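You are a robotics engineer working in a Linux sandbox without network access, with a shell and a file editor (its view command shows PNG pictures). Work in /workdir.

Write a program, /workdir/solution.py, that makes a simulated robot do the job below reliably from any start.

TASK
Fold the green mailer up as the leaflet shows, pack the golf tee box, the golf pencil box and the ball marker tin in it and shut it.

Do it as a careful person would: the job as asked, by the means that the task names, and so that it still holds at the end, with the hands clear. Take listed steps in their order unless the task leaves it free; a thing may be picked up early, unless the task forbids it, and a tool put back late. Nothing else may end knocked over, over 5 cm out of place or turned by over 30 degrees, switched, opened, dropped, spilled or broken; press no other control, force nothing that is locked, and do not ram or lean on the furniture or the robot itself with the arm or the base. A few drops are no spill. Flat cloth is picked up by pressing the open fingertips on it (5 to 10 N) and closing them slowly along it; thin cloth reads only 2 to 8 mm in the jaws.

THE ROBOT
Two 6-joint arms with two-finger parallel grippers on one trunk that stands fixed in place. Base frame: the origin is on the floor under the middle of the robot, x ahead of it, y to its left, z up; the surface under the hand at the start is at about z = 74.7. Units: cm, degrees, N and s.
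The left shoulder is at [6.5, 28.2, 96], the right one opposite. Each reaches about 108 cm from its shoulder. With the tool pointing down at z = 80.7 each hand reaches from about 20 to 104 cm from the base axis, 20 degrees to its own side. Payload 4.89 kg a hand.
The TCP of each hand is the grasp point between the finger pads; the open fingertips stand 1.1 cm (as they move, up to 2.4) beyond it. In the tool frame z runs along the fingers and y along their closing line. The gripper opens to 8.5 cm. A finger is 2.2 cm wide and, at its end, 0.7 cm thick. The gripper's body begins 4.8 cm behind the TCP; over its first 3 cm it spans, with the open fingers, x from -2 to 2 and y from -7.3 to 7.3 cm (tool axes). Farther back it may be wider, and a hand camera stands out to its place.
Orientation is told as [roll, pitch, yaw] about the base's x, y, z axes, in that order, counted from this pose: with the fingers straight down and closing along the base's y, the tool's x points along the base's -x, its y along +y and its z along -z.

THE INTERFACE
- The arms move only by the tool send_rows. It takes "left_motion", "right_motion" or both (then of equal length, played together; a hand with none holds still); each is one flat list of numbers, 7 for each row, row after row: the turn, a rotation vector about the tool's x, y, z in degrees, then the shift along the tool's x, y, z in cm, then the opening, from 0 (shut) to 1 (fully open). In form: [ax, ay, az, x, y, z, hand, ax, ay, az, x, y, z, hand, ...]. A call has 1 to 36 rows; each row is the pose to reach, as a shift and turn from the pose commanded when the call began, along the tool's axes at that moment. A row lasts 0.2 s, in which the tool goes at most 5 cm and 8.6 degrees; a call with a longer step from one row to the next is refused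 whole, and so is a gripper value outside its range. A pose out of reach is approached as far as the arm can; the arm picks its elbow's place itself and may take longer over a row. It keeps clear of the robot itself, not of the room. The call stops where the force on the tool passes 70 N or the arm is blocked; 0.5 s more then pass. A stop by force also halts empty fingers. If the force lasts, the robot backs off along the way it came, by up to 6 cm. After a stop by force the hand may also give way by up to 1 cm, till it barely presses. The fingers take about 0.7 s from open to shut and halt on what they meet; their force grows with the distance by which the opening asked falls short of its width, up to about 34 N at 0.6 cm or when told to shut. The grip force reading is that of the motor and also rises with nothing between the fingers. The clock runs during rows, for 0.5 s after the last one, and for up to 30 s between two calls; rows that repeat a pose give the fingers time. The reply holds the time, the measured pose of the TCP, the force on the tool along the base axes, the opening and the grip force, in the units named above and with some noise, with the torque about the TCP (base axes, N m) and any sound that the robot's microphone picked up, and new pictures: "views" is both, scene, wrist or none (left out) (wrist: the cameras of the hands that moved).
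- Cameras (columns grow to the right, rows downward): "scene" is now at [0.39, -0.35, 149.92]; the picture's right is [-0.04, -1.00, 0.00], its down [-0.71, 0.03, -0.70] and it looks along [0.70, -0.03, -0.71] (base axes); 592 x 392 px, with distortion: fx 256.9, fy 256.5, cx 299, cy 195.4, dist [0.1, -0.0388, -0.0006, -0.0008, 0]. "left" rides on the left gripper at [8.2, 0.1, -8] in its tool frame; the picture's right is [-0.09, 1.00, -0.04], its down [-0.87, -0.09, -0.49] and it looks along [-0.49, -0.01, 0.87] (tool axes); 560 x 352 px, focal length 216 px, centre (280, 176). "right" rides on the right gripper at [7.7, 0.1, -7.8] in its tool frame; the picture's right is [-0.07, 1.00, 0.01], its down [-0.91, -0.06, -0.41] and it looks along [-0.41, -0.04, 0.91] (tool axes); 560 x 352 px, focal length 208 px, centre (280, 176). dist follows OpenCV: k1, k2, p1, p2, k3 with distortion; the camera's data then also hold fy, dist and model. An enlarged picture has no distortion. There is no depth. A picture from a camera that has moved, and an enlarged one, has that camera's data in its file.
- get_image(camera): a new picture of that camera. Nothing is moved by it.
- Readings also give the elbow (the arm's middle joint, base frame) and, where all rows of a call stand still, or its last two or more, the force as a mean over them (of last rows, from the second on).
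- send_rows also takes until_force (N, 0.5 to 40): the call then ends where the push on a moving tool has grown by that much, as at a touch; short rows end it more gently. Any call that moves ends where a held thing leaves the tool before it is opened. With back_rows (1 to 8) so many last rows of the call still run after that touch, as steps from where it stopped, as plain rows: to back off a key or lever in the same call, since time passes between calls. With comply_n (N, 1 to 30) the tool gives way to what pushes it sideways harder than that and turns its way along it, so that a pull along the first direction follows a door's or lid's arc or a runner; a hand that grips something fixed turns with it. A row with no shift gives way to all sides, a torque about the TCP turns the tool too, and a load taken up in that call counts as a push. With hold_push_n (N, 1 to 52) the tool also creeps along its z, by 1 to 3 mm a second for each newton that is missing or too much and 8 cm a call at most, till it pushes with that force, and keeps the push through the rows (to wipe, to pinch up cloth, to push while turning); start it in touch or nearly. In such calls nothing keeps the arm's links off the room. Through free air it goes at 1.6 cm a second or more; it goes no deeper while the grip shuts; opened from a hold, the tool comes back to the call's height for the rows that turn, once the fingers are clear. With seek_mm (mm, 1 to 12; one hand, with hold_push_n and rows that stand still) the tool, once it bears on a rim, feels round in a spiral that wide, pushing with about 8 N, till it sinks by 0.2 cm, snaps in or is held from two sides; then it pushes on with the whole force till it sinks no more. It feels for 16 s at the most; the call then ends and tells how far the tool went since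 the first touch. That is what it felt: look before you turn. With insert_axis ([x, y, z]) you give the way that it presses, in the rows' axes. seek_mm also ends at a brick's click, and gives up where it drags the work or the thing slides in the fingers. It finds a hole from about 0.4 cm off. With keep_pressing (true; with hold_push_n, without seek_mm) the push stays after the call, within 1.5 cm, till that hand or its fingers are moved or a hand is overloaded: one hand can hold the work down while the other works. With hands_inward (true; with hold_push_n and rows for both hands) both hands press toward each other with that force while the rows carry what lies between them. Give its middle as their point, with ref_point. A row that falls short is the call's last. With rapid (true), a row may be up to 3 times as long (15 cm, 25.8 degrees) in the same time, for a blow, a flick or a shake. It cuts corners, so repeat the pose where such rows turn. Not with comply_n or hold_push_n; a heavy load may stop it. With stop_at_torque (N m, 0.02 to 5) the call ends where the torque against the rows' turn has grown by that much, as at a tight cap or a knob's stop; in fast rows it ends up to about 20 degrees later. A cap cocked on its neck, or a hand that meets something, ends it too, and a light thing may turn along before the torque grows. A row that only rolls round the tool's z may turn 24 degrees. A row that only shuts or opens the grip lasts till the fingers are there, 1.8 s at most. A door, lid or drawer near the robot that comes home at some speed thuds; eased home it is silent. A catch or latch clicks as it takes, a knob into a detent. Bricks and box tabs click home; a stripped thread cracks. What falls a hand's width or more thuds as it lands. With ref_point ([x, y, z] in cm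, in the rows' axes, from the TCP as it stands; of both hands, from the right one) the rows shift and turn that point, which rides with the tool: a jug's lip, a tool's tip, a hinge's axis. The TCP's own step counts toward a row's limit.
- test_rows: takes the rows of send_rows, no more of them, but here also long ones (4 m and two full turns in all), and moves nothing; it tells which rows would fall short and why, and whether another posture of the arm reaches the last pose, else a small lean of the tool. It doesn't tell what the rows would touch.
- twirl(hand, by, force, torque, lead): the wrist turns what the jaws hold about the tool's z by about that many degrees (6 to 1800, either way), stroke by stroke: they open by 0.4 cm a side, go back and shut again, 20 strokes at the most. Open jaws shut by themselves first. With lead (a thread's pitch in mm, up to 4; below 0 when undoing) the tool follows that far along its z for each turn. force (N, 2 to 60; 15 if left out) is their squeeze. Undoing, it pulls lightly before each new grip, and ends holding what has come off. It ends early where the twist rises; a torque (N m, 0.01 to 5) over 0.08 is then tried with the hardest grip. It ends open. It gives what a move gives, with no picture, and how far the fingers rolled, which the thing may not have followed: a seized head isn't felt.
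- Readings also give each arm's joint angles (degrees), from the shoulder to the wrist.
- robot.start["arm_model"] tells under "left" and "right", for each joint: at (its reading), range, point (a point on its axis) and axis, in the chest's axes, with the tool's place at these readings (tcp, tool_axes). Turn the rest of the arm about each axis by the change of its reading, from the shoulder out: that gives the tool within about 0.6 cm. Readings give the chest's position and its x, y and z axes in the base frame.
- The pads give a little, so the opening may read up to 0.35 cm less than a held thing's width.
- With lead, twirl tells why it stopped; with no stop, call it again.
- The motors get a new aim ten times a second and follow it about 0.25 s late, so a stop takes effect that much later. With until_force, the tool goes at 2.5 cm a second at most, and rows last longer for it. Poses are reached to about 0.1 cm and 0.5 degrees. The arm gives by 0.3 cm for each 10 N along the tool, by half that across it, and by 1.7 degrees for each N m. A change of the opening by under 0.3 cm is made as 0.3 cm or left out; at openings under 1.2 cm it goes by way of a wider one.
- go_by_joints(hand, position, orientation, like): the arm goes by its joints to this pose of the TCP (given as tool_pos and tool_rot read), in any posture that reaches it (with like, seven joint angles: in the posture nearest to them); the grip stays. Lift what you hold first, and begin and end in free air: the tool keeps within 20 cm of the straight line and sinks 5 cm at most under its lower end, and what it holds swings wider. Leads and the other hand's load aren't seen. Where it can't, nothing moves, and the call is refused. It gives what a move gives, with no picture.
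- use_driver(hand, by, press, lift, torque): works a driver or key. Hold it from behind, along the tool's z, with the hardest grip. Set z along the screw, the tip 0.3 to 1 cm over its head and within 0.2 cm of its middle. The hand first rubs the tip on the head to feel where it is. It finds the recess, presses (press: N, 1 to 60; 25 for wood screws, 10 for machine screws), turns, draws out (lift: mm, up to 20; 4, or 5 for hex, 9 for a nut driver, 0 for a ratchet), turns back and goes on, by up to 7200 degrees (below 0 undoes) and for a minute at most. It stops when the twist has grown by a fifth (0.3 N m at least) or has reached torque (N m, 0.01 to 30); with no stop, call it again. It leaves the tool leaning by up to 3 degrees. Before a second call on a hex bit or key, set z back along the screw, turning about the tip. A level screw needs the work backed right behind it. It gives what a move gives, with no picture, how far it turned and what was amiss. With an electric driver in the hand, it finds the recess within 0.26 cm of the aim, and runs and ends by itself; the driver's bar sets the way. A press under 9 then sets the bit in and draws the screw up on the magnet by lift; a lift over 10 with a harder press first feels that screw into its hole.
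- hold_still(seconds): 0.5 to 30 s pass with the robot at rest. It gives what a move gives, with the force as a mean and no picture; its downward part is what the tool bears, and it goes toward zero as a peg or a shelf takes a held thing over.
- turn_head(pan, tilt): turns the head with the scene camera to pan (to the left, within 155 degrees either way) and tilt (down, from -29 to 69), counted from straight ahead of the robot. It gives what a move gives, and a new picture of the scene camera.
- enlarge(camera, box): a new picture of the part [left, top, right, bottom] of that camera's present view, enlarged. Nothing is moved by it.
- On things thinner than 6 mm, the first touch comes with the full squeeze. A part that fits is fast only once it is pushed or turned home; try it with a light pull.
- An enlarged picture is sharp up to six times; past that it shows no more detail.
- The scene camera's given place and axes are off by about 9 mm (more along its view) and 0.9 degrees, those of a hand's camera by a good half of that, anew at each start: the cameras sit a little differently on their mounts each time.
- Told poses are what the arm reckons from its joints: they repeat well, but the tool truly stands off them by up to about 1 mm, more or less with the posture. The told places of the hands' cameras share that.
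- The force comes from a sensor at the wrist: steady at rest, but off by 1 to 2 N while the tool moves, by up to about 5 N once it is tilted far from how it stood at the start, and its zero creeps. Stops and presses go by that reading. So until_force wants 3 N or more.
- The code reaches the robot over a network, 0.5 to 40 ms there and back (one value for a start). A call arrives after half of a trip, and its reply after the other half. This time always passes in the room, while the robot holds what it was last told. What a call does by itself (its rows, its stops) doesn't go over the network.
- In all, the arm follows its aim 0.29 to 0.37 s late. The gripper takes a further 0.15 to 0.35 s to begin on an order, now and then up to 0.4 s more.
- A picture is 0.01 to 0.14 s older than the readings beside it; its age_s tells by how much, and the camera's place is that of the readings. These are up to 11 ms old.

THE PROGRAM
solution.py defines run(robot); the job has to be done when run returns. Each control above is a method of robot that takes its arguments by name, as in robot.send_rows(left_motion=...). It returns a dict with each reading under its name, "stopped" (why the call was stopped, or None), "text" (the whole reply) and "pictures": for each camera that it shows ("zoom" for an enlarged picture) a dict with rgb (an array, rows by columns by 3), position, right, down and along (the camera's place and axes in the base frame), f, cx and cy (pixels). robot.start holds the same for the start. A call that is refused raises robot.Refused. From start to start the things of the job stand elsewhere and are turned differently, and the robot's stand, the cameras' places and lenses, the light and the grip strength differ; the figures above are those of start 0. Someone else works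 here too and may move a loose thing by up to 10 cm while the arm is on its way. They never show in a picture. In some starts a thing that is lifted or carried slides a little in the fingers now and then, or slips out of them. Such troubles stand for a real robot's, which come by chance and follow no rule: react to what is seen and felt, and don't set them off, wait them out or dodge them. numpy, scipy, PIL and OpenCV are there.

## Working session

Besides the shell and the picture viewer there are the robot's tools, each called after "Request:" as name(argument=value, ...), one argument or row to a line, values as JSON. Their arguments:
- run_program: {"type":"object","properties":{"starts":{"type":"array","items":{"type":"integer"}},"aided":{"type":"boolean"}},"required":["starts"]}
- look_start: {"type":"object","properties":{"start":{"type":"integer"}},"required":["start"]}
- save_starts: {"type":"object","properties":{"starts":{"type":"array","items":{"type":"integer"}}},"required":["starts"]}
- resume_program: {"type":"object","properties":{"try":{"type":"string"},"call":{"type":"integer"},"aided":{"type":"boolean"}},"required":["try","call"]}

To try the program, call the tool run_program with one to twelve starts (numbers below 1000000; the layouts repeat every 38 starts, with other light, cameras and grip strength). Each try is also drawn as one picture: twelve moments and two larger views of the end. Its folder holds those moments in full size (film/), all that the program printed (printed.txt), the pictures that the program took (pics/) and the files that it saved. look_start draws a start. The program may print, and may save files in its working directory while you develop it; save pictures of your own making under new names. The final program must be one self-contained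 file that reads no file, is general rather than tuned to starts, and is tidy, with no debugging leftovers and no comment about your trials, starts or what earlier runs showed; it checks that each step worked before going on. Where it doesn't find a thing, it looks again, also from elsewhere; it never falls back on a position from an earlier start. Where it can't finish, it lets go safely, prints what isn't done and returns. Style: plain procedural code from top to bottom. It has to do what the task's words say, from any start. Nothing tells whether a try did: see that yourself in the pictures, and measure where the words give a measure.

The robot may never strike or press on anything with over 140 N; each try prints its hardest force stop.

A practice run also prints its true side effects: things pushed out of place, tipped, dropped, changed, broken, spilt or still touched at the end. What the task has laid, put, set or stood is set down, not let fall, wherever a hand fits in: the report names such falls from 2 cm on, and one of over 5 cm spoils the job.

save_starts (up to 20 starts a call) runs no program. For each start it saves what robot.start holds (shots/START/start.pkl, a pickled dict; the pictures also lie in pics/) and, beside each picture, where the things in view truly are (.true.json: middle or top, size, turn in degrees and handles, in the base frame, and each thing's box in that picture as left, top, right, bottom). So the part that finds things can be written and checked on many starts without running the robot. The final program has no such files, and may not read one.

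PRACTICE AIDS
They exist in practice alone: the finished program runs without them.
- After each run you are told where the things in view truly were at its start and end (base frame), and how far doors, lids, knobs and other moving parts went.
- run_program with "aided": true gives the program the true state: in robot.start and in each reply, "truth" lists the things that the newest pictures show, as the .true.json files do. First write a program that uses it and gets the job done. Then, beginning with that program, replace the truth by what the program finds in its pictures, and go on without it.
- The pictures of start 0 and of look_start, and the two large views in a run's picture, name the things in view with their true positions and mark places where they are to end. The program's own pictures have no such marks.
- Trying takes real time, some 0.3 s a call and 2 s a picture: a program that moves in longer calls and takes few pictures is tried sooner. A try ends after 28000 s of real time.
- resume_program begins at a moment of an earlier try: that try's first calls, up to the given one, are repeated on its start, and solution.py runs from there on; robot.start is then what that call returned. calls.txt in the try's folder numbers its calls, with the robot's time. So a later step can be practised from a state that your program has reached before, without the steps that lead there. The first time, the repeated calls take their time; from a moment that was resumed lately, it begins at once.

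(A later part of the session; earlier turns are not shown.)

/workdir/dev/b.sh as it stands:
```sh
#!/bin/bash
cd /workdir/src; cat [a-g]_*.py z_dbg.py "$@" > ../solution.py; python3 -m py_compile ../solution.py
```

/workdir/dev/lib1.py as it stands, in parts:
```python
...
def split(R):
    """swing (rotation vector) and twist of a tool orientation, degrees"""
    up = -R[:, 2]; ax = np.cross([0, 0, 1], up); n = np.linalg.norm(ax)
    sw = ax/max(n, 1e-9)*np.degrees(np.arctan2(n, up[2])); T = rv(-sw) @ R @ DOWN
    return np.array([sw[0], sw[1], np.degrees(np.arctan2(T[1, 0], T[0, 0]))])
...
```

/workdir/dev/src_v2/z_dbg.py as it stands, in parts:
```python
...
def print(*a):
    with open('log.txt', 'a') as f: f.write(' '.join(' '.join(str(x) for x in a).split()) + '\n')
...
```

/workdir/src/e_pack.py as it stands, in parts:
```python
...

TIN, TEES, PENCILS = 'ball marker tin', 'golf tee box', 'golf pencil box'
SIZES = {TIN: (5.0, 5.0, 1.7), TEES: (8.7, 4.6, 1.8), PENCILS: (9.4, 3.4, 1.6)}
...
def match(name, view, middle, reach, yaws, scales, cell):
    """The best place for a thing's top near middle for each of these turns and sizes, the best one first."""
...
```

```bash
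cd /workdir && for d in runs/068_*; do echo $d; grep "^TRY\|^ERR\|^FAILED" $d/log.txt | sed 's/ball marker //g; s/golf //g; s/ box//g; s/^TRY //' | cut -c1-200 | tr '\n' ';'; echo; done
```

```text
runs/068_start0
tin 0 0 #31 tilt 0 z 1.2;tin 1 1 #48 tilt 0 z 2.9;tin 2 1 #65 tilt 23 z 2.0;tin 3 1 #82 tilt 26 z 2.1;tin 4 1 #99 tilt 0 z 2.9;tee 0 0 #116 tilt 0 z 1.3;tee 1 1 #142 tilt 17 z 2.5;tee 2 1 #163 tilt 0 z 3.0;tee 3 1 #187 tilt 0 z 3.0;tee 4 1 #212 tilt 0 z 3.0;pencil 0 0 #236 tilt 0 z 1.3;pencil 1 1 #257 tilt 3 z 1.6;pencil 2 1 #278 tilt 0 z 1.3;pencil 3 1 #299 tilt 4 z 1.6;pencil 4 1 #319 tilt 4 z 1.6;
runs/068_start31
tin 0 0 #31 tilt 0 z 1.2;tin 1 1 #48 tilt 24 z 2.1;ERR the tin is not between the fingers;tin 1 2 #63 tilt 0 z 1.2;tin 2 1 #80 tilt 21 z 2.0;tin 3 1 #97 tilt 26 z 2.2;ERR the tin is not between the fingers;tin 3 2 #111 tilt 24 z 2.1;ERR the tin is not between the fingers;tin 3 3 #125 tilt 23 z 2.1;ERR the tin is not between the fingers;tin 3 4 #139 tilt 0 z 1.2;tin 4 1 #156 tilt 0 z 1.2;tee 0 0 #173 tilt 0 z 1.4;tee 1 1 #192 tilt 11 z 2.4;tee 2 1 #211 tilt 0 z 3.1;tee 3 1 #237 tilt 0 z 3.1;tee 4 1 #263 tilt 0 z 3.1;pencil 0 0 #289 tilt 0 z 1.3;pencil 1 1 #312 tilt 4 z 1.6;ERR the pencil is not between the fingers;pencil 1 2 #338 tilt 4 z 1.6;ERR the pencil is not between the fingers;pencil 1 3 #364 tilt 4 z 1.6;pencil 2 1 #386 tilt 4 z 1.6;pencil 3 1 #416 tilt 3 z 1.6;pencil 4 1 #438 tilt 4 z 1.6;
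runs/068_start37
tin 0 0 #31 tilt 0 z 1.3;tin 1 1 #48 tilt 0 z 2.9;tin 2 1 #65 tilt 0 z 1.3;tin 3 1 #82 tilt 22 z 2.1;tin 4 1 #99 tilt 0 z 1.3;tee 0 0 #116 tilt 0 z 1.3;tee 1 1 #134 tilt 0 z 2.9;tee 2 1 #160 tilt 25 z 2.3;ERR lost at the lift;tee 2 2 #189 tilt 20 z 2.1;tee 3 1 #206 tilt 21 z 2.2;ERR lost at the lift;tee 3 2 #233 tilt 0 z 1.3;ERR the fingers did not get down beside the tee;tee 3 3 #246 tilt 0 z 1.3;ERR the fingers did not get down beside the tee;tee 3 4 #259 tilt 0 z 1.3;ERR the fingers did not get down beside the tee;tee 3 5 #272 tilt 0 z 1.3;ERR the fingers did not get down beside the tee;FAILED tee {'name': 'tee', 'centre': [69.1, -21.0, 76.7], 'size': [9.3, 5.0, 1.7], 'yaw': -155.0, 'tilt': 0, 'foot_top_z': [75.9, 77.6], 'at': 284};pencil 0 0 #285 tilt 0 z 1.2;ERR the fingers did not get down beside the pencil;pencil 0 1 #298 tilt 0 z 1.2;ERR the fingers did not get down beside the pencil;pencil 0 2 #311 tilt 0 z 1.2;ERR the fingers did not get down beside the pencil;pencil 0 3 #324 tilt 0 z 1.2;ERR the fingers did not get down beside the pencil;pencil 0 4 #337 tilt 0 z 1.2;ERR the fingers did not get down beside the pencil;pencil 0 5 #350 tilt 0 z 1.2;ERR the fingers did not get down beside the pencil;FAILED pencil {'name': 'pencil', 'centre': [70.0, -15.9, 76.6], 'size': [8.9, 3.2, 1.5], 'yaw': -157.0, 'tilt': 0, 'foot_top_z': [75.9, 77.4], 'at': 362};
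runs/068_start6
tin 0 0 #31 tilt 0 z 1.2;tin 1 1 #48 tilt 26 z 2.1;tin 2 1 #65 tilt 24 z 2.1;tin 3 1 #82 tilt 25 z 2.1;tin 4 1 #99 tilt 23 z 2.1;tee 0 0 #116 tilt 0 z 1.3;tee 1 1 #142 tilt 16 z 2.4;tee 2 1 #168 tilt 0 z 3.0;tee 3 1 #194 tilt 16 z 2.4;tee 4 1 #220 tilt 16 z 2.4;pencil 0 0 #246 tilt 0 z 1.3;pencil 1 1 #270 tilt 5 z 1.6;pencil 2 1 #294 tilt 0 z 1.3;pencil 3 1 #317 tilt 4 z 1.6;pencil 4 1 #339 tilt 0 z 1.3;
runs/068_start9
tin 0 0 #31 tilt 0 z 1.2;tin 1 1 #48 tilt 23 z 2.1;tin 2 1 #65 tilt 0 z 1.2;tin 3 1 #82 tilt 0 z 2.7;tin 4 1 #99 tilt 0 z 2.7;tee 0 0 #116 tilt 0 z 1.3;tee 1 1 #141 tilt 0 z 2.9;tee 2 1 #166 tilt 0 z 2.9;tee 3 1 #193 tilt 15 z 2.4;tee 4 1 #219 tilt 13 z 2.3;pencil 0 0 #245 tilt 0 z 1.2;pencil 1 1 #267 tilt 0 z 1.2;pencil 2 1 #289 tilt 0 z 1.2;pencil 3 1 #311 tilt 5 z 1.5;pencil 4 1 #341 tilt 3 z 1.0;
```

```bash
cd /workdir && sed -n '/TRY golf tee box 0/,/TRY golf pencil box 0/p' runs/068_start9/log.txt | cut -c1-140; for s in 0 6 31 37; do echo $s; grep "^gripped" runs/068_start$s/log.txt | awk '{print $2,$3,$4,$10}' | tr '\n' ';'; echo; done
```

```text
TRY golf tee box 0 0 #116 tilt 0 z 1.3
right #119 0.93 at [37.28 3.32] 10 LW 8.5,4.3 err [-0.2 0.36 0.06] 0 true [8.5, 4.6] age 0
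rise -0.00 miss 0.34 slant [-0.01 0.01 1. ]
right #122 0.90 at [37.15 3.44] 10 LW 8.5,4.3 err [-0.07 0.23 0.06] 0 true [8.5, 4.6] age 0
rise 0.12 miss 0.14 slant [ 0.28 -0.83 1. ]
gripped 0.88 11.8N c3.90 h370 s1.0 #133 L0.00 F1,1,-0 R4.23 F-1,0,-1 M-0.0,-0.1,0 t0
lifted [-0.73 -0.05 -1.5 ] [43.7, -16.1, 74.8] 0
scene #141 0.91 at [36.38 -4.52] 8 LW 8.5,4.3 err [-0.25 -0.6 1.56] 0 true [8.5, 4.6] age 0
TRY golf tee box 1 1 #141 tilt 0 z 2.9
right #144 0.91 at [36.23 -5.5 ] 8 LW 9.2,4.3 err [-0.1 0.38 1.56] 0 true [8.5, 4.6] age 0
rise 0.00 miss 0.99 slant [0.03 0. 1. ]
right #147 0.87 at [34.6 -5.47] 8 LW 9.6,4.9 err [1.53 0.35 1.56] 0 true [8.5, 4.6] age 0
rise 1.56 miss 0.14 slant [ 0.29 -0.96 1. ]
gripped 0.88 11.7N c3.90 h368 s1.0 #158 L0.00 F1,0,-0 R4.23 F-1,-1,-1 M-0.0,-0.1,0 t0
lifted [-0.5 -0.41 -1. ] [43.7, -16.1, 74.8] 0
scene #166 0.92 at [36.54 -4.77] 18 LW 8.7,4.3 err [-0.26 -0.59 1.56] 0 true [8.5, 4.6] age 0
TRY golf tee box 2 1 #166 tilt 0 z 2.9
right #169 0.92 at [36.45 -5.72] 18 LW 9.2,4.3 err [-0.17 0.36 1.56] 0 true [8.5, 4.6] age 0
rise 0.00 miss 0.95 slant [0.02 0. 1. ]
right #172 0.87 at [34.63 -6.07] 18 LW 9.6,4.9 err [1.65 0.71 1.56] 0 true [8.5, 4.6] age 0
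rise 1.63 miss 0.12 slant [ 0.5 -0.98 1. ]
>>#180 heard: crack
gripped 0.89 10.8N c3.80 h378 s2.0 #185 L0.00 F1,0,-0 R4.11 F0,0,-0 M-0.0,-0.1,0 t0
lifted [-0.04 0.31 -1. ] [43.7, -16.1, 74.8] 0
scene #193 0.72 at [38.43 -3.43] 16 LW 7.8,4.3 err [-0.4 -0.46 2.16] 8 true [8.5, 4.6] age 0 tilt 15
TRY golf tee box 3 1 #193 tilt 15 z 2.4
right #196 0.87 at [38.43 -4.19] 24 LW 8.5,4.3 err [-0.4 0.3 2.16] 0 true [8.5, 4.6] age 0 tilt 15
rise 0.00 miss 0.76 slant [0.02 0.01 1. ]
right #199 0.74 at [37.17 -4.59] 24 LW 7.8,4.3 err [0.85 0.7 2.16] 0 true [8.5, 4.6] age 0 tilt 15
rise 1.29 miss 0.10 slant [ 0.54 -0.81 1. ]
gripped 1.33 10.7N c3.80 h384 s1.0 #211 L0.00 F1,0,0 R4.11 F-1,-0,-0 M-0.0,-0.1,0 t0
lifted [-0.27 0.16 -1. ] [43.7, -16.1, 74.8] 0
scene #219 0.78 at [38.25 -1.2 ] 14 LW 7.8,4.3 err [-0.24 -0.34 1.86] 7 true [8.5, 4.6] age 0 tilt 13
TRY golf tee box 4 1 #219 tilt 13 z 2.3
right #222 0.87 at [38.3 -1.85] 22 LW 8.7,4.3 err [-0.29 0.31 1.86] -0 true [8.5, 4.6] age 0 tilt 13
rise 0.00 miss 0.65 slant [0.02 0.01 1. ]
right #225 0.74 at [37.23 -2.1 ] 21 LW 7.8,4.3 err [0.79 0.56 1.86] 0 true [8.5, 4.6] age 0 tilt 13
rise 1.09 miss 0.11 slant [ 0.49 -0.81 1. ]
gripped 1.33 10.5N c3.80 h381 s1.0 #237 L0.00 F1,0,-1 R4.11 F-1,0,-0 M-0.0,-0.1,0 t0
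lifted [ 0.34 0.13 -1.4 ] [43.7, -16.1, 74.8] 0
scene #245 0.93 at [34.85 -6.26] 114 LW 9.2,3.4 err [ 0.39 0.3 -0.04] -0 true [9.4, 3.4] age 0
TRY golf pencil box 0 0 #245 tilt 0 z 1.2
0
1.26 31.9N c3.80 R4.61;1.27 32.4N c3.80 R4.61;1.23 33.0N c3.80 R4.56;1.25 33.4N c3.80 R4.63;1.26 33.8N c3.80 R4.63;1.10 12.4N c4.00 R4.33;0.83 9.6N c4.30 R4.61;1.31 12.6N c4.00 R4.33;1.27 12.1N c4.00 R4.33;1.32 13.3N c4.00 R4.35;0.89 12.7N c3.10 R3.44;0.86 12.4N c3.10 R3.44;0.85 12.9N c3.10 R3.44;0.82 10.9N c3.20 R3.49;0.83 12.3N c3.10 R3.44;
6
1.30 25.8N c3.80 R4.60;0.75 25.5N c3.80 R4.68;1.30 27.3N c3.80 R4.68;0.76 23.7N c3.80 R4.60;1.29 25.3N c3.80 R4.68;1.03 11.8N c3.80 R4.24;1.04 11.8N c3.80 R4.24;0.68 12.1N c3.80 R4.24;1.08 11.3N c3.80 R4.24;1.14 11.2N c3.80 R4.24;0.77 11.6N c2.90 R3.28;0.83 12.1N c2.90 R3.28;0.84 12.0N c2.90 R3.28;0.88 9.1N c3.00 R3.28;0.90 11.7N c2.90 R3.28;
31
1.27 30.1N c3.80 R4.99;0.79 0.0N c3.80 R3.97;1.46 30.6N c3.80 R4.99;1.20 30.3N c3.80 R5.05;0.68 0.3N c3.80 R3.84;0.65 0.1N c3.80 R3.84;0.69 0.0N c3.80 R3.84;1.41 31.4N c3.80 R5.05;1.17 30.1N c3.80 R5.05;1.31 9.2N c4.50 R4.80;1.31 11.6N c4.50 R4.84;1.29 9.5N c4.50 R4.80;0.88 9.2N c4.50 R4.80;0.86 9.2N c4.50 R4.80;0.81 11.5N c3.00 R3.35;0.88 0.0N c2.30 R2.33;1.11 0.1N c2.30 R2.33;1.06 11.8N c3.00 R3.35;0.80 11.0N c3.00 R3.35;0.74 11.4N c3.00 R3.35;0.84 12.1N c3.00 R3.35;
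37
1.22 31.2N c3.80 R4.80;1.30 31.5N c3.80 R4.77;1.27 32.3N c3.80 R4.83;1.21 27.8N c3.80 R4.83;1.29 31.6N c3.80 R4.83;0.89 9.8N c4.60 R4.92;1.30 10.2N c4.60 R4.92;0.84 12.1N c3.60 R3.93;0.86 18.7N c4.70 R5.19;0.74 2.8N c3.50 R3.60;
```

```bash
cd /workdir; grep -l "crack" runs/*/log.txt runs/*/printed.txt 2>/dev/null; sed -n 172,186p runs/068_start9/calls.txt; ls runs/068_start9/*.pkl | grep st0
```

```text
runs/032_start1/log.txt
runs/032_start7/log.txt
runs/068_start9/log.txt
172 272.1 s enlarge
173 274.3 s send_rows
174 276.3 s send_rows
175 278.2 s send_rows
176 280.4 s send_rows
177 282.4 s send_rows
178 284.6 s send_rows
179 287.0 s send_rows
180 289.7 s send_rows
181 290.5 s send_rows
182 292.9 s send_rows
183 296.3 s send_rows
184 298.8 s send_rows
185 301.0 s send_rows
186 302.2 s send_rows
runs/068_start9/st006.pkl
runs/068_start9/st025.pkl
```

```bash
cd /workdir && grep -h -B4 -A3 "crack" runs/032_start1/log.txt runs/032_start7/log.txt | cut -c1-160; cat > dev/r10.py <<'E'
def run(robot):
    r = robot.start
    print(r['right_grip_width'], r['right_grasp_force'], r['right_contact_force'], r['stopped'])
    for g in (4.3, 4.2, 4.1, 4.0, 3.9):
        for w in (g + 0.6, g):
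            r = robot.send_rows(right_motion=[0, 0, 0, 0, 0, 0, w / 8.5] * 3)
            print(w, r['right_grip_width'], r['right_grasp_force'], r['right_contact_force'], r['stopped'], [l for l in r['text'].split('\n') if 'heard' in l])
E
dev/b.sh ../dev/r10.py
```

```text
== pack golf tee box 0 #201
scene #202 0.75 at [35.17 -6.47] 108 LW 9.0,4.6 err [ 0.06 -0.27 0.09] 1 true [9.2, 4.9] age 0
close #205 0.92 at [35.23 -6.59] 108 LW 9.2,4.6 err [-0.01 -0.15 0.09] 1 true [9.2, 4.9] age 0
close #208 0.91 at [35.19 -6.53] 108 LW 9.4,4.9 err [ 0.04 -0.21 0.09] 1 true [9.2, 4.9] age 0
>>#211 heard: crack
gripped -1.20 #211 L0.00 F1,-1,-1 R3.76 F0,-0,-1 M-0.0,-0.2,-0 t0
pack the golf tee box: the golf tee box is not in the fingers
look #219 t518 at 48.5,19.1,-89.8 ag 0.91 err -0.04,-0.15,-0.2 z0.09 LWT=84/92 LIW=95/88 RWT=84/88
--
== pack golf tee box 0 #219
scene #220 0.83 at [22.23 -9.96] 29 LW 8.0,4.3 err [ 0.27 -0.08 0.03] 0 true [8.0, 4.3] age 0
close #223 0.89 at [22.51 -9.88] 29 LW 8.0,4.3 err [-0.02 -0.16 0.03] 0 true [8.0, 4.3] age 0
close #226 0.89 at [22.53 -9.89] 29 LW 8.0,4.3 err [-0.04 -0.15 0.03] 0 true [8.0, 4.3] age 0
>>#229 heard: crack
gripped -1.25 #229 L0.00 F0,1,-2 R3.84 F-1,0,-1 M-0.0,-0.2,-0 t0
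held #233 0.46 at [-1.11 -0.17] 89 LW 7.8,4.3 err [-0.02 0.13 0.18] 0 true [8.0, 4.3] age 0 tilt 9
down 2.72/0.85 u -1.10 v 0.57 #235 L0.00 F-1,1,-2 R3.64 F-1,-1,-0 M-0.0,-0.2,-0 t0
```

Request:
resume_program(
  try="068_start9",
  call=178,
  aided=true,
)

```text
start 9: the program ran to its end; ended at 301 s after 10 calls; force stops 0; side effects: gift tees broken; gift tees is still touched; picture: runs/069_start9/film.png
truly, at the start (base frame, cm): green mailer middle [38.0, 20.6, 74.5], turned -105.0 degrees; golf tee box middle [53.9, -13.8, 75.6], turned -68.0 degrees; green mailer inside top [38.4, 20.5, 74.6], turned -105.0 degrees; golf pencil box middle [44.9, -14.6, 75.5], turned -138.0 degrees; ball marker tin middle [34.6, -20.0, 75.5], turned -8.0 degrees; gift tray middle [43.7, -16.1, 74.8], turned 105.0 degrees; green mailer left back ear middle [49.7, 28.8, 74.5], turned to 0.0 degrees (shut 90.0, open 0.0); green mailer back wall middle [47.0, 18.1, 74.5], turned to -0.0 degrees (shut 90.0, open 0.0); green mailer left lid wing middle [58.5, 25.8, 74.5], turned to 0.0 degrees (shut 90.0, open 0.0); green mailer lid middle [55.8, 15.7, 74.5], turned to -0.0 degrees (shut 90.0, open 0.0); green mailer left outer wall middle [41.3, 32.6, 74.5], turned to -0.0 degrees (shut 90.0, open 0.0); green mailer left wall top middle [42.3, 36.5, 74.5], turned to 0.0 degrees (shut 90.0, open 0.0); green mailer left inner wall middle [43.4, 40.2, 74.5], turned to 0.0 degrees (shut 90.0, open 0.0); green mailer right lid wing middle [53.0, 5.7, 74.5], turned to 0.0 degrees (shut 90.0, open 0.0); green mailer tuck flap middle [64.2, 13.4, 74.5], turned to -0.0 degrees (shut 90.0, open 0.0); green mailer right back ear middle [43.9, 7.5, 74.5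], turned to 0.0 degrees (shut 90.0, open 0.0)
truly, at the end (base frame, cm): green mailer middle [42.5, 21.7, 74.5], turned -78.0 degrees; golf tee box middle [44.5, -15.0, 77.2], turned -61.0 degrees; green mailer inside top [42.9, 21.8, 74.6], turned -78.0 degrees; golf pencil box middle [44.2, -14.0, 75.5], turned -144.0 degrees; ball marker tin middle [40.2, 26.8, 75.4], turned 0.0 degrees; gift tray middle [43.7, -16.1, 74.8], turned 105.0 degrees; green mailer right inner wall middle [46.9, 1.8, 74.6], turned to 0.4 degrees (shut 90.0, open 0.0); green mailer right wall top middle [46.1, 5.6, 74.5], turned to 0.4 degrees (shut 90.0, open 0.0); green mailer right outer wall middle [45.2, 9.5, 74.5], turned to 0.2 degrees (shut 90.0, open 0.0); green mailer left inner wall middle [38.1, 41.7, 74.5], turned to 0.0 degrees (shut 90.0, open 0.0); green mailer right front ear middle [35.9, 9.0, 74.5], turned to 0.1 degrees (shut 90.0, open 0.0); green mailer left wall top middle [39.0, 37.8, 74.5], turned to 0.1 degrees (shut 90.0, open 0.0); green mailer left outer wall middle [39.8, 33.9, 74.5], turned to 0.0 degrees (shut 90.0, open 0.0); green mailer left back ear middle [49.1, 34.4, 74.5], turned to 0.1 degrees (shut 90.0, open 0.0); green mailer right back ear middle [53.8, 12.9, 74.5], turned to 1.1 degrees (shut 90.0, open 0.0); green mailer left front ear middle [31.2, 30.5, 74.5], turned to 0.1 degrees (shut 90.0, open 0.0)
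truly, parts that move: green mailer left back ear turns from 90 (shut) to 0 (open) degrees: 0 at the start, 0 to 0.1 on the way, 0.1 at the end; green mailer back wall turns from 90 (shut) to 0 (open) degrees: -0 at the start, -0.1 to -0 on the way, 0 at the end; green mailer left lid wing turns from 90 (shut) to 0 (open) degrees: 0 at the start, 0 to 0.1 on the way, -0 at the end; green mailer lid turns from 90 (shut) to 0 (open) degrees: -0 at the start, -0 to 0.1 on the way, 0.1 at the end; green mailer left outer wall turns from 90 (shut) to 0 (open) degrees: -0 at the start, -0.1 to 0.1 on the way, 0 at the end; green mailer left wall top turns from 90 (shut) to 0 (open) degrees: 0 at the start, 0 to 0.1 on the way, 0.1 at the end; green mailer left inner wall turns from 90 (shut) to 0 (open) degrees: 0 at the start, 0 to 0 on the way, 0 at the end; green mailer right lid wing turns from 90 (shut) to 0 (open) degrees: 0 at the start, 0 to 1 on the way, 1 at the end
```

```bash
cd /workdir && d=$(ls -d runs/*_start9 | tail -1); echo $d; cut -c1-200 $d/log.txt
```

```text
runs/069_start9
4.44 0.1 [0.2, 0.6, -1.1] None
4.8999999999999995 4.91 0.1 [0.2, 0.7, -1.3] None []
4.3 4.35 0.5 [0.2, 0.6, -1.2] None []
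4.8 4.85 0.0 [0.1, 0.5, -1.2] None []
4.2 5.12 0.2 [0.3, 0.6, -1.0] stopped in row 3 (right hand): the held thing left the tool; the commanded pose is now the measured one ['heard: crack']
4.699999999999999 4.67 0.0 [0.4, 0.4, -1.1] None []
4.1 4.2 2.5 [0.4, 0.7, -1.0] None []
4.6 4.64 0.0 [0.4, 0.8, -1.0] None []
4.0 4.17 5.8 [0.4, 0.5, -0.9] None []
4.5 4.52 0.1 [0.3, 0.8, -1.0] None []
3.9 4.11 7.4 [0.4, 0.6, -1.0] None []
```

```bash
cd /workdir && cat > dev/r10.py <<'E'
def run(robot):
    def do(*ws):
        r = robot.send_rows(right_motion=[x for w in ws for x in [0, 0, 0, 0, 0, 0, w / 8.5]])
        print(ws, r['time'], r['right_grip_width'], r['right_grasp_force'], r['right_contact_force'], (r['stopped'] or '')[:50], [l for l in r['text'].split('\n') if 'heard' in l])
    do(4.9, 4.9, 4.9); do(4.3, 4.3, 4.3); do(4.8, 4.8, 4.8)
    do(4.2); do(4.2); do(4.2); do(4.2); do(4.2, 4.2, 4.2)
    for g in (4.2, 4.25, 4.15, 4.22, 4.18, 4.2):
        do(*[g + 0.6] * 3, *[g] * 3)
E
dev/b.sh ../dev/r10.py
```

```text
(no output)
```

Request:
resume_program(
  try="068_start9",
  call=178,
  aided=true,
)

```text
start 9: the program ran to its end; ended at 309 s after 14 calls; force stops 0; side effects: gift tees broken; the hand isn't clear of gift pencils; golf tee box was let fall 2 cm into its place; picture: runs/070_start9/film.png
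truly, at the start (base frame, cm): green mailer middle [38.0, 20.6, 74.5], turned -105.0 degrees; golf tee box middle [53.9, -13.8, 75.6], turned -68.0 degrees; green mailer inside top [38.4, 20.5, 74.6], turned -105.0 degrees; golf pencil box middle [44.9, -14.6, 75.5], turned -138.0 degrees; ball marker tin middle [34.6, -20.0, 75.5], turned -8.0 degrees; gift tray middle [43.7, -16.1, 74.8], turned 105.0 degrees; green mailer left back ear middle [49.7, 28.8, 74.5], turned to 0.0 degrees (shut 90.0, open 0.0); green mailer back wall middle [47.0, 18.1, 74.5], turned to -0.0 degrees (shut 90.0, open 0.0); green mailer left lid wing middle [58.5, 25.8, 74.5], turned to 0.0 degrees (shut 90.0, open 0.0); green mailer lid middle [55.8, 15.7, 74.5], turned to -0.0 degrees (shut 90.0, open 0.0); green mailer left outer wall middle [41.3, 32.6, 74.5], turned to -0.0 degrees (shut 90.0, open 0.0); green mailer left wall top middle [42.3, 36.5, 74.5], turned to 0.0 degrees (shut 90.0, open 0.0); green mailer left inner wall middle [43.4, 40.2, 74.5], turned to 0.0 degrees (shut 90.0, open 0.0); green mailer right lid wing middle [53.0, 5.7, 74.5], turned to 0.0 degrees (shut 90.0, open 0.0); green mailer tuck flap middle [64.2, 13.4, 74.5], turned to -0.0 degrees (shut 90.0, open 0.0); green mailer right back ear middle [43.9, 7.5, 74.5], turned to 0.0 degrees (shut 90.0, open 0.0)
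truly, at the end (base frame, cm): green mailer middle [42.5, 21.7, 74.5], turned -78.0 degrees; golf tee box middle [44.5, -15.0, 77.2], turned -61.0 degrees; green mailer inside top [42.9, 21.8, 74.6], turned -78.0 degrees; golf pencil box middle [44.2, -14.0, 75.5], turned -144.0 degrees; ball marker tin middle [40.2, 26.8, 75.4], turned 0.0 degrees; gift tray middle [43.7, -16.1, 74.8], turned 105.0 degrees; green mailer right inner wall middle [46.9, 1.8, 74.6], turned to 0.4 degrees (shut 90.0, open 0.0); green mailer right wall top middle [46.1, 5.6, 74.5], turned to 0.4 degrees (shut 90.0, open 0.0); green mailer right outer wall middle [45.2, 9.5, 74.5], turned to 0.2 degrees (shut 90.0, open 0.0); green mailer left inner wall middle [38.1, 41.7, 74.5], turned to 0.0 degrees (shut 90.0, open 0.0); green mailer right front ear middle [35.9, 9.0, 74.5], turned to 0.1 degrees (shut 90.0, open 0.0); green mailer left wall top middle [39.0, 37.8, 74.5], turned to 0.1 degrees (shut 90.0, open 0.0); green mailer left outer wall middle [39.8, 33.9, 74.5], turned to 0.0 degrees (shut 90.0, open 0.0); green mailer left back ear middle [49.1, 34.4, 74.5], turned to 0.1 degrees (shut 90.0, open 0.0); green mailer right back ear middle [53.8, 12.9, 74.5], turned to 1.1 degrees (shut 90.0, open 0.0); green mailer left front ear middle [31.2, 30.5, 74.5], turned to 0.1 degrees (shut 90.0, open 0.0)
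truly, parts that move: green mailer left back ear turns from 90 (shut) to 0 (open) degrees: 0 at the start, 0 to 0.1 on the way, 0.1 at the end; green mailer back wall turns from 90 (shut) to 0 (open) degrees: -0 at the start, -0 to -0 on the way, -0 at the end; green mailer left lid wing turns from 90 (shut) to 0 (open) degrees: 0 at the start, 0 to 0 on the way, 0 at the end; green mailer lid turns from 90 (shut) to 0 (open) degrees: -0 at the start, -0 to -0 on the way, -0 at the end; green mailer left outer wall turns from 90 (shut) to 0 (open) degrees: -0 at the start, -0 to -0 on the way, 0 at the end; green mailer left wall top turns from 90 (shut) to 0 (open) degrees: 0 at the start, 0 to 0.1 on the way, 0.1 at the end; green mailer left inner wall turns from 90 (shut) to 0 (open) degrees: 0 at the start, 0 to 0 on the way, 0 at the end; green mailer right lid wing turns from 90 (shut) to 0 (open) degrees: 0 at the start, 0 to 0 on the way, 0 at the end
```

```bash
cd /workdir && d=$(ls -d runs/*_start9 | tail -1); echo $d; cut -c1-200 $d/log.txt
```

```text
runs/070_start9
(4.9, 4.9, 4.9) 286.0 4.91 0.1 [0.2, 0.7, -1.3] []
(4.3, 4.3, 4.3) 287.6 4.35 0.5 [0.2, 0.6, -1.2] []
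(4.8, 4.8, 4.8) 289.0 4.85 0.0 [0.1, 0.5, -1.2] []
(4.2,) 290.9 5.12 0.2 [0.3, 0.6, -1.0] stopped in row 1 (right hand): the held thing left ['heard: crack']
(4.2,) 291.7 4.2 0.1 [0.4, 0.6, -1.1] []
(4.2,) 292.5 4.2 0.3 [0.3, 0.5, -1.1] []
(4.2,) 293.3 4.2 0.2 [0.2, 0.6, -1.1] []
(4.2, 4.2, 4.2) 294.5 4.2 0.9 [0.2, 0.7, -1.1] []
(4.8, 4.8, 4.8, 4.2, 4.2, 4.2) 296.9 4.2 0.1 [0.3, 0.5, -0.8] []
(4.85, 4.85, 4.85, 4.25, 4.25, 4.25) 299.6 4.32 0.1 [0.3, 0.6, -1.0] []
(4.75, 4.75, 4.75, 4.15, 4.15, 4.15) 301.8 4.2 0.0 [0.3, 0.5, -1.1] []
(4.819999999999999, 4.819999999999999, 4.819999999999999, 4.22, 4.22, 4.22) 304.2 4.2 0.0 [0.3, 0.6, -1.1] []
(4.779999999999999, 4.779999999999999, 4.779999999999999, 4.18, 4.18, 4.18) 306.4 4.2 0.0 [0.2, 0.5, -1.2] []
(4.8, 4.8, 4.8, 4.2, 4.2, 4.2) 309.0 4.2 0.1 [0.3, 0.6, -1.1] []
```

```bash
cd /workdir
cat > dev/r10.py <<'E'
def run(robot):
    def do(*ws):
        r = robot.send_rows(right_motion=[x for w in ws for x in [0, 0, 0, 0, 0, 0, w / 8.5]])
        print(ws, r['time'], r['right_grip_width'], r['right_grasp_force'], r['right_contact_force'], (r['stopped'] or '')[:50], [l for l in r['text'].split('\n') if 'heard' in l])
    do(4.9, 4.9, 4.9); do(3.95); do(3.95); do(3.95, 3.95, 3.95)
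    for g in (4.2, 4.25, 4.15, 4.22, 4.18, 4.2, 4.1, 4.0):
        do(*[g + 0.6] * 3, *[g] * 3)
E
dev/b.sh ../dev/r10.py
```

```text
(no output)
```

Request:
resume_program(
  try="068_start9",
  call=178,
  aided=true,
)

```text
start 9: the program ran to its end; ended at 309 s after 12 calls; force stops 0; side effects: gift tees broken; gift tees is still touched; picture: runs/071_start9/film.png
truly, at the start (base frame, cm): green mailer middle [38.0, 20.6, 74.5], turned -105.0 degrees; golf tee box middle [53.9, -13.8, 75.6], turned -68.0 degrees; green mailer inside top [38.4, 20.5, 74.6], turned -105.0 degrees; golf pencil box middle [44.9, -14.6, 75.5], turned -138.0 degrees; ball marker tin middle [34.6, -20.0, 75.5], turned -8.0 degrees; gift tray middle [43.7, -16.1, 74.8], turned 105.0 degrees; green mailer left back ear middle [49.7, 28.8, 74.5], turned to 0.0 degrees (shut 90.0, open 0.0); green mailer back wall middle [47.0, 18.1, 74.5], turned to -0.0 degrees (shut 90.0, open 0.0); green mailer left lid wing middle [58.5, 25.8, 74.5], turned to 0.0 degrees (shut 90.0, open 0.0); green mailer lid middle [55.8, 15.7, 74.5], turned to -0.0 degrees (shut 90.0, open 0.0); green mailer left outer wall middle [41.3, 32.6, 74.5], turned to -0.0 degrees (shut 90.0, open 0.0); green mailer left wall top middle [42.3, 36.5, 74.5], turned to 0.0 degrees (shut 90.0, open 0.0); green mailer left inner wall middle [43.4, 40.2, 74.5], turned to 0.0 degrees (shut 90.0, open 0.0); green mailer right lid wing middle [53.0, 5.7, 74.5], turned to 0.0 degrees (shut 90.0, open 0.0); green mailer tuck flap middle [64.2, 13.4, 74.5], turned to -0.0 degrees (shut 90.0, open 0.0); green mailer right back ear middle [43.9, 7.5, 74.5], turned to 0.0 degrees (shut 90.0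, open 0.0)
truly, at the end (base frame, cm): green mailer middle [42.5, 21.7, 74.5], turned -78.0 degrees; golf tee box middle [44.5, -15.0, 77.2], turned -61.0 degrees; green mailer inside top [42.9, 21.8, 74.6], turned -78.0 degrees; golf pencil box middle [44.2, -14.0, 75.5], turned -144.0 degrees; ball marker tin middle [40.2, 26.8, 75.4], turned 0.0 degrees; gift tray middle [43.7, -16.1, 74.8], turned 105.0 degrees; green mailer right inner wall middle [46.9, 1.8, 74.6], turned to 0.4 degrees (shut 90.0, open 0.0); green mailer right wall top middle [46.1, 5.6, 74.5], turned to 0.4 degrees (shut 90.0, open 0.0); green mailer right outer wall middle [45.2, 9.5, 74.5], turned to 0.2 degrees (shut 90.0, open 0.0); green mailer left inner wall middle [38.1, 41.7, 74.5], turned to 0.0 degrees (shut 90.0, open 0.0); green mailer right front ear middle [35.9, 9.0, 74.5], turned to 0.1 degrees (shut 90.0, open 0.0); green mailer left wall top middle [39.0, 37.8, 74.5], turned to 0.1 degrees (shut 90.0, open 0.0); green mailer left outer wall middle [39.8, 33.9, 74.5], turned to 0.0 degrees (shut 90.0, open 0.0); green mailer left back ear middle [49.1, 34.4, 74.5], turned to 0.1 degrees (shut 90.0, open 0.0); green mailer right back ear middle [53.8, 12.9, 74.5], turned to 1.1 degrees (shut 90.0, open 0.0); green mailer left front ear middle [31.2, 30.5, 74.5], turned to 0.1 degrees (shut 90.0, open 0.0)
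truly, parts that move: green mailer left back ear turns from 90 (shut) to 0 (open) degrees: 0 at the start, 0 to 0.1 on the way, 0.1 at the end; green mailer back wall turns from 90 (shut) to 0 (open) degrees: -0 at the start, -0 to -0 on the way, -0 at the end; green mailer left lid wing turns from 90 (shut) to 0 (open) degrees: 0 at the start, 0 to 0 on the way, 0 at the end; green mailer lid turns from 90 (shut) to 0 (open) degrees: -0 at the start, -0 to -0 on the way, -0 at the end; green mailer left outer wall turns from 90 (shut) to 0 (open) degrees: -0 at the start, -0 to -0 on the way, 0 at the end; green mailer left wall top turns from 90 (shut) to 0 (open) degrees: 0 at the start, 0 to 0.1 on the way, 0.1 at the end; green mailer left inner wall turns from 90 (shut) to 0 (open) degrees: 0 at the start, 0 to 0 on the way, 0 at the end; green mailer right lid wing turns from 90 (shut) to 0 (open) degrees: 0 at the start, 0 to 0 on the way, 0 at the end
```

```bash
cd /workdir && d=$(ls -d runs/*_start9 | tail -1); echo $d; cut -c1-200 $d/log.txt
```

```text
runs/071_start9
(4.9, 4.9, 4.9) 286.0 4.91 0.1 [0.2, 0.7, -1.3] []
(3.95,) 287.2 4.23 10.4 [0.6, 0.6, -0.8] []
(3.95,) 288.0 4.23 11.0 [0.5, 0.4, -0.6] []
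(3.95, 3.95, 3.95) 289.2 4.23 10.3 [0.3, 0.5, -0.7] []
(4.8, 4.8, 4.8, 4.2, 4.2, 4.2) 291.6 4.28 2.9 [0.3, 0.5, -1.1] []
(4.85, 4.85, 4.85, 4.25, 4.25, 4.25) 294.0 4.32 1.0 [0.3, 0.7, -1.0] []
(4.75, 4.75, 4.75, 4.15, 4.15, 4.15) 297.2 4.23 3.0 [0.4, 0.7, -0.9] stopped in row 6 (right hand): the held thing left []
(4.819999999999999, 4.819999999999999, 4.819999999999999, 4.22, 4.22, 4.22) 299.2 4.23 1.5 [0.4, 0.6, -1.0] []
(4.779999999999999, 4.779999999999999, 4.779999999999999, 4.18, 4.18, 4.18) 301.6 4.23 0.1 [0.7, 0.5, -1.2] []
(4.8, 4.8, 4.8, 4.2, 4.2, 4.2) 304.0 4.23 0.1 [0.3, 0.6, -1.0] []
(4.699999999999999, 4.699999999999999, 4.699999999999999, 4.1, 4.1, 4.1) 307.0 4.11 1.4 [0.2, 0.8, -1.1] stopped in row 6 (right hand): the held thing left ['heard: crack']
(4.6, 4.6, 4.6, 4.0, 4.0, 4.0) 309.4 4.11 2.7 [0.4, 0.3, -1.0] []
```

```bash
cd /workdir; python3 - <<'E'
import glob,re,collections
import numpy as np
rows=collections.defaultdict(list)
for f in sorted(glob.glob('/workdir/runs/0[4-6]*/log.txt')):
    L=open(f).read().split('\n'); last=None; prev=None; done=set()
    for l in L:
        m=re.match(r'(right|close) #\d+ [\d.]+ at .* LW ([\d.]+),([\d.]+) err \[(.*?)\] \S+ true \[([\d.]+), ([\d.]+)\] age \d+$',l)
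        if m: prev,last=last,(float(m[2]),float(m[3]),float(m[5]),float(m[6]),float(m[4].split()[2]))
        m=re.match(r'gripped ([\d.]+) ([\d.]+)N c([\d.]+) .* R([\d.]+) ',l)
        if m and last and last[2]>7 and float(m[2])>8 and abs(last[4])<0.4:
            k='tee' if last[3]>3.9 else 'pen'
            if k in done: continue
            done.add(k); rows[k].append((f.split('/')[3],last[0],last[2],last[3],float(m[4]),float(m[3]),float(m[2]),float(m[1])))
for k,r in rows.items():
    a=np.array([x[1:] for x in r]); print(k,len(a))
    print(' reading-true',np.round(np.sort(a[:,3]-a[:,2]),2))
    q=a[:,3]/a[:,0]; print(' reading/seenL',np.median(q).round(3), np.round(np.percentile(a[:,3]-np.median(q)*a[:,0],[0,5,25,75,95,100]),2))
    print(' seenL-trueL',np.round(np.percentile(a[:,0]-a[:,1],[0,5,25,50,75,95,100]),2))
    print(' odd',[(x[0],x[2],x[3],x[4]) for x in r if x[4]-x[3]<-0.2][:30])
E
```

```text
tee 39
 reading-true [-0.37 -0.33 -0.33 -0.31 -0.31 -0.27 -0.27 -0.27 -0.22 -0.15 -0.14 -0.12
 -0.11 -0.11 -0.1  -0.1  -0.1  -0.1  -0.09 -0.09 -0.09 -0.09 -0.09 -0.08
 -0.08 -0.08 -0.08 -0.08 -0.06 -0.06 -0.06 -0.06 -0.05 -0.05 -0.05 -0.01
  0.01  0.01  0.04]
 reading/seenL 0.524 [-0.33 -0.22 -0.09  0.06  0.16  0.22]
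 seenL-trueL [-0.2 -0.1 -0.1  0.   0.1  0.2  0.4]
 odd [('044_start42', 8.9, 4.8, 4.47), ('044_start50', 8.0, 4.3, 3.97), ('044_start55', 8.9, 4.8, 4.49), ('049_start131', 8.9, 4.8, 4.53), ('053_start159', 8.0, 4.3, 4.08), ('053_start194', 8.9, 4.8, 4.49), ('053_start195', 8.3, 4.5, 4.23), ('068_start0', 8.5, 4.6, 4.33), ('068_start9', 8.5, 4.6, 4.23)]
pen 37
 reading-true [-0.18 -0.15 -0.14 -0.13 -0.1  -0.09 -0.09 -0.09 -0.09 -0.09 -0.08 -0.08
 -0.08 -0.08 -0.08 -0.08 -0.07 -0.07 -0.07 -0.07 -0.07 -0.07 -0.06 -0.06
 -0.05 -0.05 -0.05 -0.04 -0.04 -0.04 -0.04 -0.03 -0.02 -0.02 -0.02 -0.02
 -0.01]
 reading/seenL 0.355 [-0.1  -0.08 -0.03  0.02  0.07  0.16]
 seenL-trueL [-0.4 -0.2  0.   0.   0.1  0.2  0.2]
 odd []
```

```bash
cd /workdir && cat > dev/r10.py <<'E'
def run(robot):
    def do(*ws):
        r = robot.send_rows(right_motion=[x for w in ws for x in [0, 0, 0, 0, 0, 0, w / 8.5]])
        print(np.round(ws[-1], 2), r['time'], r['right_grip_width'], r['right_grasp_force'], r['right_contact_force'], (r['stopped'] or '')[:50], [l for l in r['text'].split('\n') if 'heard' in l])
    for g in (4.2, 4.2, 4.15, 4.1, 4.2, 4.05, 4.2, 4.7, 4.6, 4.5, 4.4, 4.3, 4.2, 4.1, 4.0, 3.9):
        do(*[5.3] * 3, *[g] * 3)
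E
dev/b.sh ../dev/r10.py
```

```text
(no output)
```

Request:
resume_program(
  try="068_start9",
  call=124,
  aided=true,
)

```text
start 9: the program ran to its end; ended at 223 s after 16 calls; force stops 0; side effects: gift tees is still touched; picture: runs/072_start9/film.png
truly, at the start (base frame, cm): green mailer middle [38.0, 20.6, 74.5], turned -105.0 degrees; golf tee box middle [53.9, -13.8, 75.6], turned -68.0 degrees; green mailer inside top [38.4, 20.5, 74.6], turned -105.0 degrees; golf pencil box middle [44.9, -14.6, 75.5], turned -138.0 degrees; ball marker tin middle [34.6, -20.0, 75.5], turned -8.0 degrees; gift tray middle [43.7, -16.1, 74.8], turned 105.0 degrees; green mailer left back ear middle [49.7, 28.8, 74.5], turned to 0.0 degrees (shut 90.0, open 0.0); green mailer back wall middle [47.0, 18.1, 74.5], turned to -0.0 degrees (shut 90.0, open 0.0); green mailer left lid wing middle [58.5, 25.8, 74.5], turned to 0.0 degrees (shut 90.0, open 0.0); green mailer lid middle [55.8, 15.7, 74.5], turned to -0.0 degrees (shut 90.0, open 0.0); green mailer left outer wall middle [41.3, 32.6, 74.5], turned to -0.0 degrees (shut 90.0, open 0.0); green mailer left wall top middle [42.3, 36.5, 74.5], turned to 0.0 degrees (shut 90.0, open 0.0); green mailer left inner wall middle [43.4, 40.2, 74.5], turned to 0.0 degrees (shut 90.0, open 0.0); green mailer right lid wing middle [53.0, 5.7, 74.5], turned to 0.0 degrees (shut 90.0, open 0.0); green mailer tuck flap middle [64.2, 13.4, 74.5], turned to -0.0 degrees (shut 90.0, open 0.0); green mailer right back ear middle [43.9, 7.5, 74.5], turned to 0.0 degrees (shut 90.0, open 0.0)
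truly, at the end (base frame, cm): green mailer middle [42.5, 21.7, 74.5], turned -78.0 degrees; golf tee box middle [53.5, -14.0, 75.6], turned -69.0 degrees; green mailer inside top [42.9, 21.8, 74.6], turned -78.0 degrees; golf pencil box middle [44.7, -13.8, 75.5], turned -143.0 degrees; ball marker tin middle [40.2, 26.8, 75.4], turned 0.0 degrees; gift tray middle [43.7, -16.1, 74.8], turned 105.0 degrees; green mailer right inner wall middle [46.9, 1.8, 74.6], turned to 0.4 degrees (shut 90.0, open 0.0); green mailer right wall top middle [46.1, 5.6, 74.5], turned to 0.4 degrees (shut 90.0, open 0.0); green mailer right outer wall middle [45.2, 9.5, 74.5], turned to 0.2 degrees (shut 90.0, open 0.0); green mailer left inner wall middle [38.1, 41.7, 74.5], turned to 0.0 degrees (shut 90.0, open 0.0); green mailer right back ear middle [53.8, 12.9, 74.5], turned to 1.1 degrees (shut 90.0, open 0.0); green mailer left wall top middle [39.0, 37.8, 74.5], turned to 0.1 degrees (shut 90.0, open 0.0); green mailer left outer wall middle [39.8, 33.9, 74.5], turned to 0.0 degrees (shut 90.0, open 0.0); green mailer right front ear middle [35.9, 9.0, 74.5], turned to 0.1 degrees (shut 90.0, open 0.0); green mailer left back ear middle [49.1, 34.4, 74.5], turned to 0.1 degrees (shut 90.0, open 0.0); green mailer left front ear middle [31.2, 30.5, 74.5], turned to 0.1 degrees (shut 90.0, open 0.0)
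truly, parts that move: green mailer left back ear turns from 90 (shut) to 0 (open) degrees: 0 at the start, 0 to 0.1 on the way, 0.1 at the end; green mailer back wall turns from 90 (shut) to 0 (open) degrees: -0 at the start, -0.1 to -0 on the way, 0 at the end; green mailer left lid wing turns from 90 (shut) to 0 (open) degrees: 0 at the start, 0 to 0.1 on the way, -0 at the end; green mailer lid turns from 90 (shut) to 0 (open) degrees: -0 at the start, -0 to 0.1 on the way, 0.1 at the end; green mailer left outer wall turns from 90 (shut) to 0 (open) degrees: -0 at the start, -0.1 to 0.1 on the way, 0 at the end; green mailer left wall top turns from 90 (shut) to 0 (open) degrees: 0 at the start, 0 to 0.1 on the way, 0.1 at the end; green mailer left inner wall turns from 90 (shut) to 0 (open) degrees: 0 at the start, 0 to 0 on the way, 0 at the end; green mailer right lid wing turns from 90 (shut) to 0 (open) degrees: 0 at the start, 0 to 1 on the way, 1 at the end
```

```bash
cd /workdir && d=$(ls -d runs/*_start9 | tail -1); echo $d; cut -c1-200 $d/log.txt
```

```text
runs/072_start9
4.2 183.9 4.49 11.4 [-0.4, 0.1, 0.1] []
4.2 186.5 4.49 11.5 [-1.5, -0.4, 3.2] []
4.15 189.1 4.49 11.8 [0.1, -0.1, 0.2] []
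4.1 191.7 4.49 15.7 [-0.1, 0.2, -0.2] []
4.2 194.2 4.49 9.6 [0.2, -0.1, 0.1] []
4.05 196.8 4.49 15.4 [-0.2, -0.9, 4.0] []
4.2 199.3 4.49 9.3 [0.4, -0.3, -0.1] []
4.7 201.8 4.73 0.0 [0.2, -0.1, -0.4] []
4.6 204.4 4.64 0.1 [0.2, -0.3, -0.3] []
4.5 206.8 4.56 0.4 [0.1, -0.4, -0.4] []
4.4 209.6 4.4 0.1 [0.3, -0.2, -0.3] stopped in row 6 (right hand): the held thing left []
4.3 212.2 4.32 0.1 [0.3, -0.3, -0.4] []
4.2 215.0 4.32 2.7 [0.4, -0.1, -0.2] []
4.1 217.6 4.28 6.5 [0.3, 0.0, -0.3] []
4.0 220.4 4.28 7.7 [0.1, -0.2, -0.1] []
3.9 223.2 4.23 11.8 [0.1, -0.1, -0.4] []
```

```bash
cd /workdir; cat > dev/r10.py <<'E'
def run(robot):
    def do(*ws):
        r = robot.send_rows(right_motion=[x for w in ws for x in [0, 0, 0, 0, 0, 0, w / 8.5]])
        print(np.round(ws[-1], 2), r['right_grip_width'], r['right_grasp_force'], (r['stopped'] or '')[:50], *[l for l in r['text'].split('\n') if 'heard' in l])
    w = 4.49 if robot.start['right_grip_width'] > 5.2 else 3.33
    for lag in (0.3, 0.26, 0.22, 0.2, 0.45, 0.5, 0.55, 0.6, 0.65, 0.7, 0.3, 0.8, 0.3, 0.9, 0.3, 1.0):
        do(*[w + 0.9] * 3, *[w - lag] * 3)
E
dev/b.sh ../dev/r10.py
```

```text
(no output)
```

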